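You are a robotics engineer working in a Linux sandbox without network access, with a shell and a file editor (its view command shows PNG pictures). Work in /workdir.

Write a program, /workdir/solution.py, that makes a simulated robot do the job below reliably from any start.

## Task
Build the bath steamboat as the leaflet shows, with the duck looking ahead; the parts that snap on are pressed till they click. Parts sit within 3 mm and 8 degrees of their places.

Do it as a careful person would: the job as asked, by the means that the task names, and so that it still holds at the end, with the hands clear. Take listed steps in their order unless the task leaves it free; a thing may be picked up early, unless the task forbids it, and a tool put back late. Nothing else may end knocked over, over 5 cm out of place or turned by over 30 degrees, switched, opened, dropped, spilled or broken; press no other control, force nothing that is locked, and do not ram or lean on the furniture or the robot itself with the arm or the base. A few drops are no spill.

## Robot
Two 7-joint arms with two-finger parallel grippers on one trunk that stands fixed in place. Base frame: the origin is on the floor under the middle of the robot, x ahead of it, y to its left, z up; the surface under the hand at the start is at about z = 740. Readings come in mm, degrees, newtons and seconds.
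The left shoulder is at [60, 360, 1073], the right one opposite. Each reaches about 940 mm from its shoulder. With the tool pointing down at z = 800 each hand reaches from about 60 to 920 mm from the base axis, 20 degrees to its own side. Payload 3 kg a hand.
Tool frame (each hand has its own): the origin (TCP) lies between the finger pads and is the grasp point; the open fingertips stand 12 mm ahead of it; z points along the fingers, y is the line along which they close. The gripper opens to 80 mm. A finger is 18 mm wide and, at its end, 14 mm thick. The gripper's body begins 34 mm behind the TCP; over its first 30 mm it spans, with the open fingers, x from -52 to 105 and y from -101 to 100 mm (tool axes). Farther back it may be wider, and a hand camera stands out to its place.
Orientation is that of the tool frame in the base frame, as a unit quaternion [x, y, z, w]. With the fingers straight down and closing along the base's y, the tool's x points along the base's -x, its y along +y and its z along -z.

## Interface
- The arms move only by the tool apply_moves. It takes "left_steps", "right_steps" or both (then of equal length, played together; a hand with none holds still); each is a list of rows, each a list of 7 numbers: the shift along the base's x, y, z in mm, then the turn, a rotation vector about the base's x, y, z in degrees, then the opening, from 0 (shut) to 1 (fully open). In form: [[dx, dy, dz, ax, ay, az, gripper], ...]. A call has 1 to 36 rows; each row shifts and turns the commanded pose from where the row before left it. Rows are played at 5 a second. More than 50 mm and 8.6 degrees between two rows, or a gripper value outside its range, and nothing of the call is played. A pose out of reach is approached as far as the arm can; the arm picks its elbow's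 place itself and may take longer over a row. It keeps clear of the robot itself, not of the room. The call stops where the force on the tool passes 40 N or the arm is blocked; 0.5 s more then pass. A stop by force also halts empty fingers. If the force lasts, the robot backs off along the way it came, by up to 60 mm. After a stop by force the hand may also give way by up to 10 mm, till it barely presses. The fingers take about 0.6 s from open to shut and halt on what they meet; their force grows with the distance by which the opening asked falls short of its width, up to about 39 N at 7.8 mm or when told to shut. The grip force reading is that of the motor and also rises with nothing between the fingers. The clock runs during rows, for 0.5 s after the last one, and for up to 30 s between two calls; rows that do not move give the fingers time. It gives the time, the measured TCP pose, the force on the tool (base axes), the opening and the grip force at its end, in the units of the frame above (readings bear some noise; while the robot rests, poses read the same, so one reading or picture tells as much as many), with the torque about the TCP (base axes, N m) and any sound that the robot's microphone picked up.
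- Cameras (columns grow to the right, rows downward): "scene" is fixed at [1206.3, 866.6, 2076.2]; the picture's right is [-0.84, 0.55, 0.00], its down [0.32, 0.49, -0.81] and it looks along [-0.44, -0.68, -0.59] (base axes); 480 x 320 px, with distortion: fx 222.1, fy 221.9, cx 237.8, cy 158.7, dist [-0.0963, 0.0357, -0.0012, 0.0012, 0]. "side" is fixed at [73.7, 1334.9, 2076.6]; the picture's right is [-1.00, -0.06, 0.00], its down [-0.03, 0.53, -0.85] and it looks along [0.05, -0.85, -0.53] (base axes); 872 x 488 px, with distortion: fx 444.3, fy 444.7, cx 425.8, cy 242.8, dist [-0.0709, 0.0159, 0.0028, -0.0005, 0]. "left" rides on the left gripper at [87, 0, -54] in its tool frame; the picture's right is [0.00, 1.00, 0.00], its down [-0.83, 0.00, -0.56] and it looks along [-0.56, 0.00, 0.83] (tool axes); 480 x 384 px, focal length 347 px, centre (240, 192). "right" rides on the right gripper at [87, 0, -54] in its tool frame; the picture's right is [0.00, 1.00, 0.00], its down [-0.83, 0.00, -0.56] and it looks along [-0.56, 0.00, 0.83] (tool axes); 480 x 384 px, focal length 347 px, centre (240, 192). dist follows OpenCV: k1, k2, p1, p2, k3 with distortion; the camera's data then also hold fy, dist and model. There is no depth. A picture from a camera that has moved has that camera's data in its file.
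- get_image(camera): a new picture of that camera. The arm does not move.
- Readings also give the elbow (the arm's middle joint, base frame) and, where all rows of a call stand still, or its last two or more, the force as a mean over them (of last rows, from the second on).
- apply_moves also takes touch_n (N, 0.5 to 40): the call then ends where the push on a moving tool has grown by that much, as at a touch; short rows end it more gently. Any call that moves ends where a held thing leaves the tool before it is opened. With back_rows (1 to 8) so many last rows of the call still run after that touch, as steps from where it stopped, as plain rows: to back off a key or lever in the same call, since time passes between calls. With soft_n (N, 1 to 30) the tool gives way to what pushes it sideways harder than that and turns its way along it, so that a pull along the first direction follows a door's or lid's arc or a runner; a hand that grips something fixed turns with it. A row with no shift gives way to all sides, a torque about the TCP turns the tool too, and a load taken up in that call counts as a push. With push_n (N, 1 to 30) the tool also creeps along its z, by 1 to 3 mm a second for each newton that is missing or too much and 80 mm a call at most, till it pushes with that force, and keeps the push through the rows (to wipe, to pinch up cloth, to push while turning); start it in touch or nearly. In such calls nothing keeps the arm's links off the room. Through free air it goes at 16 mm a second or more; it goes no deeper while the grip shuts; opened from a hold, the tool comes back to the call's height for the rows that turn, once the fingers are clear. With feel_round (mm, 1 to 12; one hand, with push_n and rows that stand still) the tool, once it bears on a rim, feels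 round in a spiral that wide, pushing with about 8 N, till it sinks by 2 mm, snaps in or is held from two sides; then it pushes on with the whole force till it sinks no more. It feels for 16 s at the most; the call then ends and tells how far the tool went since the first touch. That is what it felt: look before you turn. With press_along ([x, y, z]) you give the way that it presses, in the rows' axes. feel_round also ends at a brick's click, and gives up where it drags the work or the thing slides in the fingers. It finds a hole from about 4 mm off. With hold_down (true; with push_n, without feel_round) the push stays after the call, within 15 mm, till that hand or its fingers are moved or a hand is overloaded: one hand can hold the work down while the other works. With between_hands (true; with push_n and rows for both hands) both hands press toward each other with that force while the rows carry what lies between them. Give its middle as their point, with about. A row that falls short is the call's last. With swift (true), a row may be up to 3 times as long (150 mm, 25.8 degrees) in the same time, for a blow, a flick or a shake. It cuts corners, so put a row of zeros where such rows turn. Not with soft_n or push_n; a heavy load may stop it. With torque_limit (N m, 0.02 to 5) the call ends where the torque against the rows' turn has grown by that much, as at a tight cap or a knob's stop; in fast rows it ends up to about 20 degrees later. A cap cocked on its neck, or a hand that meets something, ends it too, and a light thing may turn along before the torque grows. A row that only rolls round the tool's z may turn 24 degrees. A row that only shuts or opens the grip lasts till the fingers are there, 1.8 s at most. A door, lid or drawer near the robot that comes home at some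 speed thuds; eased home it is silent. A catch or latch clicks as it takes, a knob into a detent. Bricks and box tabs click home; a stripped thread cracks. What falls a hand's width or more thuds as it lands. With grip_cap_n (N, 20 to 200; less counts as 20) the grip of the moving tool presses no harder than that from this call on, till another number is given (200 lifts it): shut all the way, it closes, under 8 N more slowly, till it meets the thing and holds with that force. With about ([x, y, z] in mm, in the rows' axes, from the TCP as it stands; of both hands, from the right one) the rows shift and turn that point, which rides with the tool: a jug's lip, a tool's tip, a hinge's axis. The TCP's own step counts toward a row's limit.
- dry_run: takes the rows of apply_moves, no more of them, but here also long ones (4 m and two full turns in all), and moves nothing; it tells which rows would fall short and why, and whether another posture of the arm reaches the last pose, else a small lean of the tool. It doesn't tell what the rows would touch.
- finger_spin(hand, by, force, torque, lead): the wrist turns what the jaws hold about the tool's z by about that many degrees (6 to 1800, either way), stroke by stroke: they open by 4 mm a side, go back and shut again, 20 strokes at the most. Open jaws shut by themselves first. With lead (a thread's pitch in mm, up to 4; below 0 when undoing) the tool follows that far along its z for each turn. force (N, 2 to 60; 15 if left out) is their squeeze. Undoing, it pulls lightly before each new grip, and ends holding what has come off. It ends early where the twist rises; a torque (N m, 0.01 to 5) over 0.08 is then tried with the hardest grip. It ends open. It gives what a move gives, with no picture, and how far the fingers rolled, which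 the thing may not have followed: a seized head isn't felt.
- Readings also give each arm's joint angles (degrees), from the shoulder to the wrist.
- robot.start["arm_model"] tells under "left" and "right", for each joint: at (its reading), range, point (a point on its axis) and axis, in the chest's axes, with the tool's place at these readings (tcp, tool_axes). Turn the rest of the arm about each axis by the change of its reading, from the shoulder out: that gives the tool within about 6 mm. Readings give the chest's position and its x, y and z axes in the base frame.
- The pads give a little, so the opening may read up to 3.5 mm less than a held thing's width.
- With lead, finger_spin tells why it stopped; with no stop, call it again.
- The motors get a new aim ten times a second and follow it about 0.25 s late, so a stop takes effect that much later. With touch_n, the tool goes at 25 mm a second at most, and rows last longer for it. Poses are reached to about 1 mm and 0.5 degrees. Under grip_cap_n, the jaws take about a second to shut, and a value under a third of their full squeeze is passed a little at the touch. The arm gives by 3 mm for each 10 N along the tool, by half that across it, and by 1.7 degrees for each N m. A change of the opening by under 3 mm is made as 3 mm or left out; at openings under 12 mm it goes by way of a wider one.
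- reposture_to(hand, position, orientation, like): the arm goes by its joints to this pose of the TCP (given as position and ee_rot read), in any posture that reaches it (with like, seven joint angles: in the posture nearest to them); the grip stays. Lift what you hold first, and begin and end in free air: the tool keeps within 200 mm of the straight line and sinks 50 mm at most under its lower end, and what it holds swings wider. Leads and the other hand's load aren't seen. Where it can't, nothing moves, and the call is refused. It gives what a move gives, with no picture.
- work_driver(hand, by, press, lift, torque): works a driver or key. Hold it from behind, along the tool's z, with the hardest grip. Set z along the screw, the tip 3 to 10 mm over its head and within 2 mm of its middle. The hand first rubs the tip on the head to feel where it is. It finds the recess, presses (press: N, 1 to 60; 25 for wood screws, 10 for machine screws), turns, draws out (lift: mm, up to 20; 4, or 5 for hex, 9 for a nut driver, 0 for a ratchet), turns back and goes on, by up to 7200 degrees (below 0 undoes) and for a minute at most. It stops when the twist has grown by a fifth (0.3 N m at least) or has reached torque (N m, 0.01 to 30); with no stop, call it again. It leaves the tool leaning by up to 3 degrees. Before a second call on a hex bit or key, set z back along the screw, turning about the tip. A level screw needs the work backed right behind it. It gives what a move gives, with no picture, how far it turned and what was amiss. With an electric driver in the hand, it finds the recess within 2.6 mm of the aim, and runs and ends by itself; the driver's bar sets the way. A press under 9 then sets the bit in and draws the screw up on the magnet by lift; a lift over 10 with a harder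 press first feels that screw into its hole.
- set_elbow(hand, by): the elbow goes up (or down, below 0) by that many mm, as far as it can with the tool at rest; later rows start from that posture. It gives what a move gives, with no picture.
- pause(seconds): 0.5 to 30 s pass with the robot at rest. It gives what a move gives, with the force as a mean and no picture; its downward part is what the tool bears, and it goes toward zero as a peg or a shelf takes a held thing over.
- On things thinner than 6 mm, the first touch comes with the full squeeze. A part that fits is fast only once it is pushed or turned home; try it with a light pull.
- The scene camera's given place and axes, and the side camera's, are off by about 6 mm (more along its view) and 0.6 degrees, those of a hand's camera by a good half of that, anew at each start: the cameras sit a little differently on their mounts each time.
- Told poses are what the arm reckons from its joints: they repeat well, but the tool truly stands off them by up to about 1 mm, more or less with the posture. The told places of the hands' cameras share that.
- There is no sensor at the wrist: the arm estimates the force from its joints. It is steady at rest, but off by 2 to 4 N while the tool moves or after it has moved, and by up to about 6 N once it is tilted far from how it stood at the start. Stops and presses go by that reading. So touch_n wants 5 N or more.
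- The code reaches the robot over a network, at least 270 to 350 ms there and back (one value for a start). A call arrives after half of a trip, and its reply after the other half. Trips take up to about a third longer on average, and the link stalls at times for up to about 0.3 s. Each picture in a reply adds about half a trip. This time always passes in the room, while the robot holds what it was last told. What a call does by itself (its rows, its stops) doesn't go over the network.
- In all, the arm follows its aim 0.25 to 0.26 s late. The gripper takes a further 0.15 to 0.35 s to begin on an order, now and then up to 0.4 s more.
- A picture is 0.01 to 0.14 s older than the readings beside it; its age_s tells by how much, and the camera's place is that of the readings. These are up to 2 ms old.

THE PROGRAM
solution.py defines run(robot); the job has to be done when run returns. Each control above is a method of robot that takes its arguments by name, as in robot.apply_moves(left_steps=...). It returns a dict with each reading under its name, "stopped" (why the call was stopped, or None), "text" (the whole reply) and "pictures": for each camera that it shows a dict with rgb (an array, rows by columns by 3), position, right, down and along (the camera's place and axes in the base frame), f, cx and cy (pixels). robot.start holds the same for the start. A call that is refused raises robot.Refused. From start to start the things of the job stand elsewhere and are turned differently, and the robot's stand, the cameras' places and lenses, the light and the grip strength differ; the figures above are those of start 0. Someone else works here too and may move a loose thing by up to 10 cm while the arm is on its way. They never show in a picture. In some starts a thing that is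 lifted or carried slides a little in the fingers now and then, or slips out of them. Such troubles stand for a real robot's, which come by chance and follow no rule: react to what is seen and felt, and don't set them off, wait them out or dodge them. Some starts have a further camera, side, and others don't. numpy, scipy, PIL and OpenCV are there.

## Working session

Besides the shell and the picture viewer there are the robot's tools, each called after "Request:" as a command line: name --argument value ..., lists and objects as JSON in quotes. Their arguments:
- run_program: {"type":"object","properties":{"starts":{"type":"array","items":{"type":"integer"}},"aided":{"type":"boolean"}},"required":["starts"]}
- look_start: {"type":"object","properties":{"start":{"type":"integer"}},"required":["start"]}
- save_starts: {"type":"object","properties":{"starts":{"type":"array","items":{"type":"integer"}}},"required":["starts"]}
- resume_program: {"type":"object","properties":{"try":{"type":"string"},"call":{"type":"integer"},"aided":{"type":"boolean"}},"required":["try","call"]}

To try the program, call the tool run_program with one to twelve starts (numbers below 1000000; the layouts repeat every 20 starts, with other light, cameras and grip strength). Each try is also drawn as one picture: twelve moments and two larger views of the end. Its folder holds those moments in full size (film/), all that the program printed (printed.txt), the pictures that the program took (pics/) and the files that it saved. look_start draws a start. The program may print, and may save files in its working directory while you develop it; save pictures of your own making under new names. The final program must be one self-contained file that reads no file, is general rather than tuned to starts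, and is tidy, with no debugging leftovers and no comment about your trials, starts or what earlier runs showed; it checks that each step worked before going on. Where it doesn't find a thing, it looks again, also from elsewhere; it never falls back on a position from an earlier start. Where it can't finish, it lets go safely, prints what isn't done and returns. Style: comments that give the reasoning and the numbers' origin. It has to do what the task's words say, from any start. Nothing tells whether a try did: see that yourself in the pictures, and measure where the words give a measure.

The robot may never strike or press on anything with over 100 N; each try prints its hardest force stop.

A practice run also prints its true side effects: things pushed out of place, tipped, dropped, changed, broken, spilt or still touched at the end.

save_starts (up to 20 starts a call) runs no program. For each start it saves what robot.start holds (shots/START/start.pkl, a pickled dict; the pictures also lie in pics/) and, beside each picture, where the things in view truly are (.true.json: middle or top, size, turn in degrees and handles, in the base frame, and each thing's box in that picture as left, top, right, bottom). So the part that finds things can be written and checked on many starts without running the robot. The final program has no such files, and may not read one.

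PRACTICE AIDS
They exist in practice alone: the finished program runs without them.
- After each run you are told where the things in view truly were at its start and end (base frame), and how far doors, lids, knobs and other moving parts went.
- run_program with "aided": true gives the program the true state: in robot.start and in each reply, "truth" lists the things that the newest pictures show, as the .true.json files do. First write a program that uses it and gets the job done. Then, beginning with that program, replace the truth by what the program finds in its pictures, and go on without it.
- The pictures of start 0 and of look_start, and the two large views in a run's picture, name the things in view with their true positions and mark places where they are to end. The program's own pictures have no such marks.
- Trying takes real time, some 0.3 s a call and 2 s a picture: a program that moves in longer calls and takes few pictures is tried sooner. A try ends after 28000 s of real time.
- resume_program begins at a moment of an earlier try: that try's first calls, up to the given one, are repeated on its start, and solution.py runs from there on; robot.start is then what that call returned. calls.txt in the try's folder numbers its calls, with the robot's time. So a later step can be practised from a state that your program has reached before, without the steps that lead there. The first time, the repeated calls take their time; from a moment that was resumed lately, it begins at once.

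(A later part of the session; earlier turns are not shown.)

```bash
cd /workdir; cat src/c_see.py src/c_seek.py
```

```text
# ======================================================================================
# Pictures, and fitting shapes to their edges
# ======================================================================================

# The hand camera's nominal pose in the tool frame (columns: right, down, along).
CAMERA = pose((86.7, 0, -53.9), Rotation.from_matrix([[0, -0.827, -0.562], [1, 0, 0], [0, -0.562, 0.827]]).as_matrix())


# What each colour may look like once the picture is balanced on the table's wood:
# the ranges of hue (degrees), saturation, brightness (the wood's is 1) and lead over the grey around.
WOOD = np.array([1.19, 1.0, 0.73])
ANY = (-999, 999)
COLOURS = dict(red=((-18, 12), (0.25, 2), (0.1, 9)), orange=((9, 35), (0.5, 2), (0.1, 9)),
               brown=((14, 28), (0.33, 2), (0.1, 9)), yellow=((34, 68), (0.5, 2), (0.1, 9)),
               green=((85, 175), (0.18, 2), (0.1, 9)), blue=((195, 240), (0.3, 2), (0.1, 9)),
               white=(ANY, (-1, 0.19), (0.55, 9), (1.2, 999)), steel=(ANY, (-1, 0.19), (0.45, 9), (1.2, 999)),
               grey=(ANY, (-1, 0.24), (0.1, 9)), black=(ANY, ANY, (-1, 0.42)),
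               wood=((24, 66), (0.23, 0.58), (0.5, 9)))
PALETTE = list(COLOURS)


def wood_colour(views):
    """The mean colour of the table top in these pictures, leaving out what is too bright to tell."""
    rgb = np.vstack([view.rgb[::4, ::4] for view in views])
    hue, saturation, value = cv2.split(cv2.cvtColor(rgb.astype('f'), cv2.COLOR_RGB2HSV))
    return np.median(rgb[(abs(hue - 42) < 18) & (abs(saturation - 0.33) < 0.22) & (abs(value - 180) < 70)], axis=0)


class View:
    """One picture with the place of its camera."""

    def __init__(self, picture, arm, opening):
        self.rgb, self.arm = picture['rgb'], arm
        axes = np.array([picture['right'], picture['down'], picture['along']]).T
        self.told = pose(picture['position'], Rotation.from_matrix(axes).as_matrix())
        self.opening = round(float(opening))
        self.f, self.centre = picture['f'], np.array([picture['cx'], picture['cy']]) - 0.5
        self.size = np.array(self.rgb.shape[1::-1])
        # Colour counts for more than brightness, since shadows change the brightness alone.
        rgb = np.sqrt(self.rgb.astype('f') / 255 + 0.02)
        grey = rgb.mean(2, keepdims=True)
        self.tones = cv2.GaussianBlur(grey + 2.0 * (rgb - grey), (0, 0), 0.6)

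    @property
    def camera(self):
        return self.arm.level @ self.told @ self.arm.mount

    @property
    def tool(self):
        return self.arm.level @ self.told @ inv(CAMERA)

    @property
    def screens(self):
        """What is always in the way of this view."""
        return [(fingers(self.opening), self.tool)]

    def match(self):
        """For each colour: how well each pixel matches it, from 0 to 1."""
        rgb = (self.rgb * WOOD / WOOD[0] / self.arm.wood).astype('f')
        # In sunlight red and then green run into their ceiling; they are made up as if for wood.
        clipped = (self.rgb > 248) & (self.rgb[..., 2:] < 245)
        for k in (1, 0):
            rgb[..., k] = np.maximum(rgb[..., k], clipped[..., k] * rgb[..., k + 1] * WOOD[k] / WOOD[k + 1])
        hue, saturation, value = cv2.split(cv2.cvtColor(cv2.GaussianBlur(rgb, (0, 0), 0.6), cv2.COLOR_RGB2HSV))
        # Steel and white differ from the grey tray by being brighter than the grey around them.
        window = (int(70 * self.scale(self.on_level(self.centre, TABLE)[0])) | 1,) * 2
        grey = np.float32(saturation < 0.22)
        lead = value * (cv2.blur(grey, window) + 0.3) / (cv2.blur(value * grey, window) + 0.12)
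        channels = (hue + 60) % 360 - 60 - 6 * clipped[..., 0], saturation + 0.07 * clipped[..., 1], value, lead
        return {name: np.prod([np.clip(np.minimum(x - low, high - x) / blur + 0.5, 0, 1, dtype='f')
                               for x, (low, high), blur in zip(channels, ranges, (4, 0.1, 0.3, 0.2))], axis=0)
                for name, ranges in COLOURS.items()}

    def scale(self, point):
        """Pixels for each mm at this point."""
        return self.f / max(apply(inv(self.camera), point)[2], 1.0)

    def paint(self, things, size=None, origin=0, zoom=1.0):
        """Draws things (shape, pose), far solids first; a pixel gets 1 + its colour's number.

        This is done three times as fine, since a polygon's border pixels are all filled."""
        canvas = np.zeros(3 * np.array(size or self.rgb.shape[:2]), np.uint8)
        for shape, T in things:
            local = apply(inv(self.camera) @ T, shape.corners)
            pixels = (local[:, :2] / np.maximum(local[:, 2:], 5.0) * self.f + self.centre - origin) * zoom
            outlines = np.split(np.int32(16 * (3 * pixels + 1)), shape.splits)
            for k in np.argsort(-np.linalg.norm(apply(T, shape.centres) - self.camera[:3, 3], axis=1)):
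                cv2.fillConvexPoly(canvas, cv2.convexHull(outlines[k]), 1 + PALETTE.index(shape.colours[k]), shift=4)
        return canvas[1::3, 1::3]

    def project(self, points):
        local = apply(inv(self.camera), points)
        return local[..., :2] / np.maximum(local[..., 2:], 1e-3) * self.f + self.centre

    def shows(self, pixels, border=3):
        return ((pixels > border) & (pixels < self.size - 1 - border)).all(-1)

    def on_level(self, pixels, z):
        """Where the rays through these pixels meet the height z."""
        rays = np.c_[(np.reshape(pixels, (-1, 2)) - self.centre) / self.f, np.ones(np.size(pixels) // 2)]
        rays = rays @ self.camera[:3, :3].T
        return self.camera[:3, 3] + rays * ((z - self.camera[2, 3]) / np.minimum(rays[:, 2], -1e-3))[:, None]


def sample(image, pixels):
    flat = pixels.reshape(len(pixels), -1, 2).astype('f')
    values = cv2.remap(image, flat, None, cv2.INTER_LINEAR, borderMode=cv2.BORDER_REPLICATE)
    return values.reshape(pixels.shape[:-1] + image.shape[2:])


class Edges:
    """The edges that a shape shows in a view, and the steps of colour found across them."""

    def __init__(self, view, shape, T, reach, screens=()):
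        edge, eye = shape.edge, apply(inv(T), view.camera[:3, 3])
        to_eye = unit(eye - edge['point'])
        front1, front2 = (edge['n1'] * to_eye).sum(1), (edge['n2'] * to_eye).sum(1)
        outline = (front1 > 0) != (front2 > 0)
        crease = edge['sharp'] & (np.minimum(front1, front2) > 0.15)
        index = np.flatnonzero((outline | crease) & view.shows(view.project(apply(T, edge['point']))))
        stride = max(1, len(index) // shape.samples)
        index = index[::stride]
        index = index[~shape.hides(eye, edge['point'][index])]
        for other, place in screens:
            to_other = inv(place) @ T
            index = index[~other.hides(apply(to_other, eye), apply(to_other, edge['point'][index]))]
        self.view, self.index, self.local, self.outline = view, index, edge['point'][index], outline[index]
        self.pixel = view.project(apply(T, self.local))
        along = view.project(apply(T, self.local + 0.1 * edge['along'][index])) - self.pixel
        self.length = np.linalg.norm(along, axis=1) * 10 * edge['length'][index] * stride       # px of edge
        along = unit(along)
        outward = view.project(apply(T, self.local + 0.1 * (edge['n1'] + edge['n2'])[index])) - self.pixel
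        self.normal = along[:, ::-1] * [1, -1]
        self.normal *= np.where((self.normal * outward).sum(1) < 0, -1, 1)[:, None]
        self.offset, self.strength = np.zeros((2, len(index), 1))
        if len(index):
            self._find_steps(along, int(np.ceil(reach)))

    def _find_steps(self, along, reach):
        """Keeps the three strongest steps on each normal, to a fraction of a pixel."""
        across = np.arange(-reach - 2, reach + 3)
        grid = (self.pixel[:, None, None] + across[:, None, None] * self.normal[:, None, None]
                + np.array([-1.5, 0, 1.5])[:, None] * along[:, None, None])
        profile = sample(self.view.tones, grid).mean(2)
        slope = np.linalg.norm(profile[:, 2:] - profile[:, :-2], axis=2)
        before, here, after = slope[:, :-2], slope[:, 1:-1], slope[:, 2:]
        peak = np.where((here >= before) & (here > after), here, 0)
        fine = across[2:-2] + 0.5 * (before - after) / np.minimum(before - 2 * here + after, -1e-6)
        best = np.argsort(-peak, axis=1)[:, :3]
        peak = np.take_along_axis(peak, best, 1)
        self.offset = np.where(peak > 0, np.take_along_axis(fine, best, 1), 0)
        # Grain makes steps of about 0.02, a real edge 0.1 and more.
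        self.strength = peak ** 2 / (peak ** 2 + 0.07 ** 2) * np.sqrt(peak / (peak[:, :1] + 1e-6))

    def misses(self, T, spread):
        """For the pose T: how far each edge is from the step it likely belongs to (px), and how surely."""
        moved = ((self.view.project(apply(T, self.local)) - self.pixel) * self.normal).sum(1)
        miss = self.offset - moved[:, None]
        odds = self.strength * np.exp(-0.5 * (miss / spread) ** 2)
        total = odds.sum(1) + 1e-9
        return (odds * miss).sum(1) / total, total / (total + 0.3)

    def slopes(self, T):
        """Pixels along the normals for each mm that the points move, and the points themselves."""
        world = apply(T, self.local)
        local = apply(inv(self.view.camera), world)
        depth = local[:, 2:]
        rate = np.c_[self.normal, -(self.normal * local[:, :2]).sum(1) / depth[:, 0]] * self.view.f / depth
        return rate @ self.view.camera[:3, :3].T, world


def step_slopes(rate, points, origin):
    """Pixels for each of the six parts of a step about origin (see nudge)."""
    return np.c_[rate, np.radians(np.cross(points - origin, rate))]


@functools.lru_cache(None)
def fingers(opening):
    return Shape(finger_solids(opening, fuller=1), spacing=100)


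def fit(shape, T, views, prior, reaches, others=(), arm=None):
    """Moves the shape till its edges lie on those in the pictures.

    prior(T) gives what is known besides, as (slopes, misses) in units of its own doubt. `reaches` are the
    distances (mm) that are searched, one after the other; `others` are things (shape, pose) that may hide it.
    The arm's reckoning is off by up to 1 mm with its posture, so each view but the first may be shifted a bit.
    With an arm, the place of that arm's camera on its mount is fitted as well.
    Gives the pose and, for each view, the share of the edges that were found in it."""
    slips = np.zeros((len(views), 3))
    doubt = np.r_[3, 3, 6, 0.4, 0.4, 0.4, [0.01] * 3, [0.3 if arm else 0.6] * (slips.size - 3)]     # mount, views
    for reach in reaches:
        edges = []
        for view, slip in zip(views, slips):
            pixels = max(reach * view.scale(apply(T, shape.middle)), 2.0)
            edges.append((Edges(view, shape, shift(*slip) @ T, pixels, [*view.screens, *others]), 0.4 * pixels))
        for _ in range(4):
            slopes, misses = prior(T)
            off = np.r_[difference(arm.mount, np.eye(4)) if arm else np.zeros(6), slips.ravel()]
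            rows = [np.c_[slopes, np.zeros((len(misses), len(doubt))), misses],
                    np.c_[np.zeros((len(doubt), 6)), np.diag(1 / doubt), -off / doubt]]
            for k, (edge, spread) in enumerate(edges):
                miss, sure = edge.misses(shift(*slips[k]) @ T, spread)
                rate, points = edge.slopes(T)
                camera = edge.view.camera
                mount = -step_slopes(rate, points, camera[:3, 3]) @ np.kron(np.eye(2), camera[:3, :3]) * bool(arm)
                # Neighbours err alike: 12 px of edge count as one measurement.
                weight = np.sqrt(sure * edge.length / 12) / (0.2 + 0.5 * spread)
                rows.append(np.c_[step_slopes(rate, points, T[:3, 3]), mount, np.kron(np.eye(len(views))[k], rate), miss]
                            * weight[:, None])
            rows = np.vstack(rows)
            step = np.linalg.solve(rows[:, :-1].T @ rows[:, :-1], rows[:, :-1].T @ rows[:, -1])
            T, slips = nudge(T, step[:6]), slips + step[12:].reshape(-1, 3)
            if arm:
                arm.mount = arm.mount @ nudge(np.eye(4), step[6:12])
    return T, np.array([edge.length @ edge.misses(shift(*slip) @ T, 1.0)[1] / max(edge.length.sum(), 10)
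                        for (edge, _), slip in zip(edges, slips)])


def near(T0, doubt, frame=None):
    """A prior for fit(): the pose is T0, give or take `doubt` (mm and degrees, along the frame's axes)."""
    slopes = np.kron(np.eye(2), (T0 if frame is None else frame)[:3, :3].T) / np.array(doubt, float)[:, None]
    return lambda T: (slopes, slopes @ difference(T0, T))


# ======================================================================================
# Finding parts
# ======================================================================================

def resting(T0, shape, floor):
    """A prior for fit(): the shape is about at T0, lies on the floor, and is level if it stands or can roll.

    Both give way if the pictures disagree, as for a part that leans on a rim."""
    loose = near(T0, [20, 20, 10, 15, 15, 20])

    def prior(T):
        corners = apply(T, shape.corners)
        above = corners[:, 2] - floor(corners)
        lowest = above.argmin()
        axis = T[:3, 2]
        stands = abs(axis[2]) > 0.9
        askew = np.degrees(np.cross(axis, unit(axis * (Z if stands else X + Y))))
        weights = 1 / np.hypot([0.7, 0.6, 0.6], [0.2 * above[lowest], *[0.3 * np.linalg.norm(askew)] * 2])
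        weights[1:] *= stands or shape.round
        slopes = np.vstack([step_slopes(Z[None], corners[[lowest]], T[:3, 3]), np.eye(6)[3:5]])
        return (np.vstack([loose(T)[0], slopes * weights[:, None]]),
                np.r_[loose(T)[1], np.r_[-above[lowest], askew[:2]] * weights])
    return prior


class Evidence:
    """How much each pixel of a view speaks for each colour of a part: the log of how much likelier
    it is as that colour than as a sample of its surroundings. What other things cover counts a bit against."""

    def __init__(self, view, part, others, scale):
        self.view, self.part = view, part
        self.open = cv2.dilate(view.paint([*view.screens, *others]), np.ones((3, 3))) == 0
        window = (int(4 * part.radius * scale) | 1,) * 2
        self.maps = {}
        for colour in set(part.colours):
            match = view.match[colour]
            stray = 0.25 if colour == 'steel' else 0.1           # steel may mirror anything
            odds = ((1 - stray) * match + stray) / (0.7 * cv2.blur(match * self.open, window) + 0.3)
            self.maps[1 + PALETTE.index(colour)] = np.where(self.open, np.log(odds), -0.1).astype('f')

    def weigh(self, T):
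        """For the part at T: the evidence (in mm² of sure pixels), the share of pixels that match, and the share seen."""
        view, part = self.view, self.part
        painted = view.paint([(part, T)])
        scale = view.scale(apply(T, part.middle))
        total = sum(values[painted == label].sum() for label, values in self.maps.items())
        matched = sum(view.match[PALETTE[label - 1]][(painted == label) & self.open].sum() for label in self.maps)
        seen = np.count_nonzero(painted[self.open])
        inside = view.shows(view.project(apply(T, part.corners)), 0).mean()
        return total / scale ** 2, matched / max(seen, 1), inside * seen / max(np.count_nonzero(painted), 1)

    def seeds(self, scale):
        """The pixels around which the part's colours gather, as (strength, pixel). All of them beat one alone."""
        spread = min(0.45 * self.part.radius, 25) * scale
        density = sum(np.sqrt(cv2.GaussianBlur(np.maximum(values, 0), (0, 0), spread, borderType=cv2.BORDER_CONSTANT))
                      for label, values in self.maps.items() if PALETTE[label - 1] != 'black')
        peaks = (density == cv2.dilate(density, np.ones((int(3 * spread) | 1,) * 2))) & (density > 0.3)
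        return [(density[v, u], np.array([u, v], float)) for v, u in zip(*np.nonzero(peaks))]

    def guesses(self, pixel, floor, fallen):
        """Tries the part at every rest and heading around the pixel. Gives the best few as (odds, pose)."""
        view, part = self.view, self.part
        spot = view.on_level(pixel, TABLE + 15)[0]
        half, slack = 26, 14                             # px of a drawing, in which the part's radius is 22
        zoom = 22 / (part.radius * view.scale(spot))
        warp = np.c_[np.eye(2) * zoom, half + slack - pixel * zoom]
        around = {label: cv2.warpAffine(cv2.GaussianBlur(values, (0, 0), 0.4 / zoom), warp,
                                        (2 * (half + slack) + 1,) * 2, borderValue=-0.1)
                  for label, values in self.maps.items()}
        found = []
        for number, rest in enumerate(part.rests if fallen else part.rests[:part.usual]):
            height = -apply(rest, part.corners - part.middle)[:, 2].min()
            middle = view.on_level(pixel, floor(spot[None])[0] + height)[0]
            folds = sum(np.allclose((rest @ twin)[2, :3], rest[2, :3]) for twin in part.twins)
            tries = []
            for yaw in np.arange(0, 360 / folds, 10):
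                T = shift(*middle) @ turn(Z, yaw) @ rest @ shift(*-part.middle)
                drawn = view.paint([(part, T)], (2 * half + 1,) * 2, pixel - half / zoom, zoom)
                sums = sum(cv2.matchTemplate(values, (drawn == label).astype('f'), cv2.TM_CCORR)
                           for label, values in around.items())
                _, best, _, at = cv2.minMaxLoc(sums)
                moved = view.on_level(pixel + (np.array(at) - slack) / zoom, middle[2])[0] - middle
                tries.append((best, 1.0 if number < part.usual else 0.35, shift(*moved) @ T))
            sums = np.array([best for best, _, _ in tries])
            found += [tries[k] for k in np.flatnonzero((sums >= np.roll(sums, 1)) & (sums >= np.roll(sums, -1)))]
        found.sort(key=lambda guess: -guess[0] * guess[1])
        return [(odds, T) for best, odds, T in found[:6] if best > max(0.6 * found[0][0], 20)]


def off_centre(view, point):
    """How far out in the picture a point is: 0 in the middle, 1 at the border or behind a finger."""
    to_tool = inv(view.tool)
    behind = view.screens[0][0].hides(apply(to_tool, view.camera[:3, 3]), apply(to_tool, [point]), shrink=-3)[0]
    return max(abs(view.project(point) / view.size * 2 - 1).max(), behind)


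def search(part, views, others, floor, allowed, fallen=True):
    """Looks for a part in these views, wherever allowed(point). Gives its likeliest pose, or None."""
    seeds, evidence = [], {}
    for view in views:
        scale = view.scale(view.on_level(view.centre, TABLE)[0])
        evidence[view] = Evidence(view, part, others, scale)
        for density, pixel in evidence[view].seeds(scale):
            spot = view.on_level(pixel, TABLE + 15)[0]
            if allowed(spot) and off_centre(view, spot) < min(off_centre(v, spot) for v in views) + 0.1:
                seeds.append((density, pixel, view))
    best, found = 0, None
    for _, pixel, view in sorted(seeds, key=lambda seed: -seed[0])[:12]:
        for odds, T in evidence[view].guesses(pixel, floor, fallen):
            showing = [view] + [v for v in views if v is not view and off_centre(v, apply(T, part.middle)) < 0.85]
            T, edges = fit(part, T, showing, resting(T, part, floor), (3 + part.radius / 12, 4, 2.5, 1.5), others)
            amount, matched, seen = evidence[view].weigh(T)
            quality = odds * amount * edges.mean() ** 2
            if quality > best and edges[0] > 0.48 and matched > 0.5 and seen > 0.4 and allowed(apply(T, part.middle)):
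                best, found = quality, T
    return found
```

```bash
cd /workdir; cat src/c_table.py src/d_arm.py
```

```text
# ======================================================================================
# The table and what stands on it
# ======================================================================================

class Grid:
    """A map of the arms' reach on the table; its rows run along x, its columns along y."""
    LOW, HIGH = np.array([340, -820]), np.array([1160, 820])

    def __init__(self, cell):
        self.cell, self.size = cell, tuple((self.HIGH - self.LOW) // cell)

    def index(self, points):
        at = np.clip(np.rint((np.asarray(points)[..., :2] - self.LOW) / self.cell), 0, np.subtract(self.size, 1))
        return at[..., 0].astype(int), at[..., 1].astype(int)

    def points(self, z):
        xy = np.moveaxis(np.indices(self.size), 0, -1) * self.cell + self.LOW
        return np.dstack([xy, np.full(self.size, z)])

    def polygon(self, points):
        """The cells inside the convex hull of these points."""
        outline = cv2.convexHull(np.int32(16 * (points[:, 1::-1] - self.LOW[::-1]) / self.cell))
        return cv2.fillConvexPoly(np.zeros(self.size, np.uint8), outline, 1, shift=4) > 0

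    def disc(self, radius):
        return cv2.getStructuringElement(cv2.MORPH_ELLIPSE, (2 * round(radius / self.cell) + 1,) * 2)

    def grown(self, mask, by):
        return (cv2.dilate if by > 0 else cv2.erode)(np.uint8(mask), self.disc(abs(by))) > 0

    def distance_to(self, mask):
        return self.cell * cv2.distanceTransform(np.uint8(~mask), cv2.DIST_L2, 5)

    def taken_from(self, other):
        """A map from the other grid, in this one."""
        return cv2.resize(other.astype('f'), self.size[::-1], interpolation=cv2.INTER_NEAREST)


COARSE, FINE = Grid(4), Grid(1)


class Table:
    """What stays put: the table top, the two trays, and tall things at the back such as the leaflet."""

    def __init__(self, views, hull):
        wood, seen, *floors = self._plan_views(views, ['wood', None, *TRAYS])
        self.trays = [self._find_tray(views, rim, colour, wood) for rim, colour in zip(TRAYS.values(), floors)]
        outlines = [apply(T, rim.corners) for rim, T in self.trays]
        trays = COARSE.polygon(outlines[0]) | COARSE.polygon(outlines[1])
        places = COARSE.points(TABLE)
        _, patches, sizes, _ = cv2.connectedComponentsWithStats(np.uint8(COARSE.grown((wood > 0.5) | trays, -8)))
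        top = places[patches == 1 + sizes[1:, cv2.CC_STAT_AREA].argmax()]
        self.top = COARSE.polygon(np.vstack([top, top + 300 * X]))
        # Whatever is big, not wood and runs on out of sight is taken to rise like the leaflet: at 70 degrees.
        strange = self.top & (cv2.medianBlur(np.uint8(wood > 0.5), 9) == 0) & (seen > 0.5)
        strange &= ~COARSE.grown(trays | COARSE.polygon(apply(hull, HULL.corners)), 12)
        strange = COARSE.grown(COARSE.grown(strange, -12), 12)
        _, patches = cv2.connectedComponents(np.uint8(strange))
        beyond = COARSE.grown((seen < 0.5) & (places[..., 0] > np.vstack(outlines)[:, 0].max()), 8)
        self.tall = np.maximum.accumulate(strange & np.isin(patches, patches[beyond]))
        rise = np.cumsum(self.tall, 0) * COARSE.cell * np.tan(np.radians(70))
        rise = cv2.dilate(np.minimum(rise, 280).astype('f'), np.ones((1, 9)))
        before = ~np.maximum.accumulate(COARSE.grown(self.top, 20)) & self.top.any(0)       # the air at the near edge
        self.bare, self.rise = FINE.taken_from(TABLE - 200 * before), FINE.taken_from(rise)
        self._map_trays()
        # How far each place is from the edge of what was seen of the table.
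        self.inland = COARSE.distance_to(~self.top | self.tall | (cv2.medianBlur(np.uint8(seen > 0.5), 5) == 0))

    def _map_trays(self):
        self.ground = self.bare.copy()
        for rim, T in self.trays:
            self.ground[FINE.polygon(apply(T, rim.corners))] = TABLE + TRAY_FLOOR
        self.heights = self.ground + self.rise
        for rim, T in self.trays:
            raise_heights(self.heights, rim, T)

    def follow_trays(self, view, others):
        """The trays are light, so a touch may have shifted one by a few mm."""
        for k, (rim, T) in enumerate(self.trays):
            found, edges = fit(rim, T, [view], near(T, [1, 1, 0.05, 0.02, 0.02, 0.5]), (6, 4, 2.5, 1.5), others)
            log('tray', k, difference(found, T), edges * 100)
            if edges[0] > 0.4:
                self.trays[k] = rim, found
        self._map_trays()

    @staticmethod
    def _plan_views(views, colours):
        """Maps of these colours (None: of what is seen at all), each place from the view most nearly above it."""
        places = COARSE.points(TABLE + TRAY_FLOOR)
        maps, nearest = np.zeros((len(colours), *COARSE.size), 'f'), np.full(COARSE.size, np.inf)
        for view in views:
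            pixels = view.project(places)
            distance = np.linalg.norm(places - view.camera[:3, 3], axis=2)
            better = view.shows(pixels) & (sample(view.paint(view.screens), pixels) == 0) & (distance < nearest)
            nearest[better] = distance[better]
            for plan, colour in zip(maps, colours):
                plan[better] = sample(cv2.blur(view.match[colour], (3, 3)), pixels)[better] if colour else 1
        return maps

    @staticmethod
    def _find_tray(views, rim, colour, wood):
        """The tray is where its colour lies inside its outline, and wood outside."""
        guesses, across = [], np.moveaxis(np.indices((121, 121)) - 60, 0, -1) * COARSE.cell
        for yaw in range(-45, 45, 2):
            out = (abs(across @ turn(Z, yaw)[:2, :2]) - rim.corners.max(0)[:2]).max(2)
            score = (cv2.filter2D(colour, -1, np.float32(abs(out + 12) < 12), borderType=cv2.BORDER_CONSTANT)
                     + cv2.filter2D(wood, -1, np.float32(abs(out - 12) < 12), borderType=cv2.BORDER_CONSTANT))
            guesses.append((score.max(), yaw, COARSE.points(TABLE).reshape(-1, 3)[score.argmax()]))
        _, yaw, place = max(guesses, key=lambda guess: guess[0])
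        T = shift(*place) @ turn(Z, yaw)
        views = sorted(views, key=lambda view: off_centre(view, place))[:3]
        return rim, fit(rim, T, views, near(T, [20, 20, 0.05, 0.02, 0.02, 5]), (10, 6, 3, 2))[0]

    def floor(self, points):
        """The height of the table, or of a tray's floor, under these points."""
        on_tray = [(abs(apply(inv(T), points)[:, :2]) < rim.corners.max(0)[:2] - 6).all(1) for rim, T in self.trays]
        return TABLE + TRAY_FLOOR * np.any(on_tray, axis=0)

    def holds(self, point):
        """Whether a part can lie here."""
        return self.top[COARSE.index(point)] and not self.tall[COARSE.index(point)]


def raise_heights(heights, shape, T):
    """Enters the upper side of a shape into a map of heights."""
    planes = shape.planes @ inv(T)
    for solid, faces in zip(shape.solids, np.split(planes, shape.plane_start[1:])):
        corners = apply(T, solid)
        (i0, i1), (j0, j1) = FINE.index([corners.min(0) - 1, corners.max(0) + 1])
        xy = np.moveaxis(np.mgrid[i0:i1 + 1, j0:j1 + 1], 0, -1) + FINE.LOW
        roofs = faces[faces[:, 2] > 0.05]
        top = np.minimum((-(xy @ roofs[:, :2].T + roofs[:, 3]) / roofs[:, 2]).min(2), corners[:, 2].max())
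        sides = ConvexHull(corners[:, :2]).equations
        inside = (xy @ sides[:, :2].T + sides[:, 2]).max(2) < 0.3
        patch = heights[i0:i1 + 1, j0:j1 + 1]
        patch[inside] = np.maximum(patch, np.maximum(top, corners[:, 2].min()))[inside]
# ======================================================================================
# The arms: kinematics and moves
# ======================================================================================

DOWN = pose(axes=np.diag([-1.0, 1.0, -1.0]))       # fingers down, camera toward the robot
WIDEST = 80.0                                      # the gripper's full opening


class Trouble(Exception):
    """A step has not worked out; whoever catches this looks again and tries anew."""


class Chain:
    """An arm's joints, from the model that the robot gives."""

    def __init__(self, model, chest):
        self.at = np.array(model['at'])
        self.low, self.high = np.array(model['range']).T
        self.axes, self.points = unit(model['axis']), apply(chest, model['point'])
        self.tool = chest @ pose(model['tcp'], Rotation.from_matrix(np.array(model['tool_axes']).T).as_matrix())
        self.cross = np.array([np.cross(np.eye(3), axis) for axis in self.axes])
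        self.shoulder = self.points[0]

    def forward(self, joints):
        """For rows of joint angles: the tool's poses, and each joint's axis and a point on it."""
        angle = np.radians(joints - self.at)[..., None, None]
        turns = np.eye(3) + np.sin(angle) * self.cross + (1 - np.cos(angle)) * (self.cross @ self.cross)
        R, p = np.eye(3), np.zeros(3)
        axes, points = np.zeros((2, len(joints), 7, 3))
        for j in range(7):
            axes[:, j], points[:, j] = R @ self.axes[j], R @ self.points[j] + p
            R = R @ turns[:, j]
            p = points[:, j] - R @ self.points[j]
        T = np.tile(np.eye(4), (len(joints), 1, 1))
        T[:, :3, :3], T[:, :3, 3] = R @ self.tool[:3, :3], R @ self.tool[:3, 3] + p
        return T, axes, points

    def solve(self, goals, rounds=25):
        """Joint angles with the elbow up for each of the goals, and the miss (mm) that is left.

        Damped least squares. The last joint turns freely here; room() tells if it is in range."""
        joints = np.tile([0.0, 30, 0, 100, 0, 50, 0], (len(goals), 1))
        joints[:, 0] = self.axes[0, 2] * heading((goals[:, :3, 3] - self.shoulder).T)
        T, axes, _ = self.forward(joints)
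        joints[:, 6] = np.degrees(np.arctan2((np.cross(T[:, :3, 1], goals[:, :3, 1]) * axes[:, 6]).sum(1),
                                             (T[:, :3, 1] * goals[:, :3, 1]).sum(1)))
        lever = 200                                  # mm that a radian of the tool's turn counts for
        for _ in range(rounds):
            T, axes, points = self.forward(joints)
            twist = np.radians(rotvec(goals[:, :3, :3] @ T[:, :3, :3].transpose(0, 2, 1)))
            miss = np.c_[goals[:, :3, 3] - T[:, :3, 3], lever * twist]
            size = np.linalg.norm(miss, axis=1)
            if size.max() < 0.1:
                break
            J = np.concatenate([np.cross(axes, T[:, None, :3, 3] - points), lever * axes], axis=2)
            damping = (20 + 0.1 * size ** 2)[:, None, None] * np.eye(6)
            step = np.degrees(J @ np.linalg.solve(J.transpose(0, 2, 1) @ J + damping, miss[..., None]))[..., 0]
            joints += step / np.maximum(1, abs(step).max(1, keepdims=True) / 25)
            joints[:, :6] = np.clip(joints[:, :6], self.low[:6], self.high[:6])
        middle = (self.low[6] + self.high[6]) / 2
        joints[:, 6] = (joints[:, 6] - middle + 180) % 360 - 180 + middle
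        return joints, size

    def room(self, joints):
        """Degrees that the tightest joint has left to its limit."""
        return np.minimum(joints - self.low, self.high - joints).min(-1)


class Arm:
    """One arm with its gripper and camera."""

    def __init__(self, robot, side):
        self.robot, self.side, self.reading = robot, side, robot.start
        chest = pose(robot.start['chest position'], np.transpose(robot.start['chest axes']))
        self.chain = Chain(robot.start['arm_model'][side], chest)
        self.opening = WIDEST
        self.heard = []
        self.part = self.grip = None                 # what the hand holds, and how
        self.mount = np.eye(4)                       # the camera's true pose in its told frame
        self.level = np.eye(4)                       # the shift by which this arm sees the table at TABLE
        self.wood = None                             # the table's colour to this camera
        # The tool's told place and the camera's disagree by about a millimetre. All that is
        # seen is in the camera's terms, so the tool's readings are brought into these.
        self.offsets = []

    def read(self, name):
        return np.array(self.reading[f'{self.side}_{name}'], float)

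    @property
    def offset(self):
        return np.median(self.offsets[-5:] or [np.zeros(3)], axis=0) + self.level[:3, 3]

    @property
    def tool(self):
        return pose(self.read('position') + self.offset, Rotation.from_quat(self.read('ee_rot')).as_matrix())

    def look(self):
        view = View(self.robot.get_image(camera=self.side)['pictures'][self.side], self, self.read('grip_width'))
        self.offsets.append((view.told @ inv(CAMERA))[:3, 3] - self.read('position'))
        return view

    def _note(self, reply):
        self.reading = reply
        self.heard += str(reply.get('heard', '')).replace(',', ' ').split()
        return reply['stopped']

    def play(self, way, rest=0, **options):
        """Goes through the poses, one a row, and stands for `rest` rows. Gives why it stopped, if so."""
        way = [self.tool, *way]
        steps = [difference(b, a) for a, b in zip(way, way[1:])] + [np.zeros(6)] * rest
        rows = [[*map(float, step), self.opening / WIDEST] for step in steps]
        for first in range(0, len(rows), 36):
            stopped = self._note(self.robot.apply_moves(**{self.side + '_steps': rows[first:first + 36]}, **options))
            if stopped:
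                return stopped
        return None

    @staticmethod
    def must(stopped):
        if stopped:
            raise Trouble(stopped)

    def go(self, goal, step=30, **options):
        """In a straight line, by `step` mm a row."""
        return self.play(line(self.tool, goal, step), **options)

    def settle(self, goal, within=0.6):
        """Closes in on a goal nearby. The joints stick by about 0.5 mm, so this is tried thrice at most."""
        for _ in range(3):
            distance, angle = gap(self.tool, goal)
            if distance < within and angle < within:
                return
            self.must(self.go(goal, step=15, rest=1))
        if max(gap(self.tool, goal)) > 2.5:
            raise Trouble('the arm falls short of its goal')

    def set_opening(self, width):
        self.opening = float(np.clip(width, 0, WIDEST))
        return self.play([], rest=1)

    def reposture(self, goal, joints):
        self._note(self.robot.reposture_to(hand=self.side, position=(goal[:3, 3] - self.offset).tolist(),
                                           orientation=Rotation.from_matrix(goal[:3, :3]).as_quat().tolist(),
                                           like=joints.tolist()))

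    def way_to(self, goal, joints):
        """A straight way to the goal, on which the hand turns as it would if the joints went
        straight to theirs. The shortest turn could wind the wrist into its limit."""
        start, now = self.tool, self.read('joint angles')
        part = np.linspace(0, 1, 2 + int(max(gap(start, goal)[0] / 15, abs(joints - now).max() / 4)))
        way = self.chain.forward(now + part[:, None] * (joints - now))[0]
        early, late = difference(start, way[0]), difference(goal, way[-1])
        way = np.array([nudge(T, (1 - t) * early + t * late) for T, t in zip(way, part)])
        way[:, :3, 3] = start[:3, 3] + part[:, None] * (goal[:3, 3] - start[:3, 3])
        return way


def line(start, goal, step):
    """Poses from start (left out) to goal, `step` mm or 8 degrees apart at most (a row may turn 8.6)."""
    distance, angle = gap(start, goal)
    count = int(max(distance / step, angle / 8)) + 1
    return [nudge(start, difference(goal, start) * (k + 1) / count) for k in range(count)]


def paced(way, step=40):
    """Thins out a close-set way (its start is left out) to rows of `step` mm or 8 degrees."""
    way = [way[0]] + [T for a, b in zip(way, way[1:]) for T in line(a, b, step / 8)]
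    rows, last = [], way[0]
    for T, following in zip(way[1:], way[2:]):
        distance, angle = gap(last, following)
        if distance > step or angle > 8.3:
            rows.append(last := T)
    return rows + [way[-1]]
```

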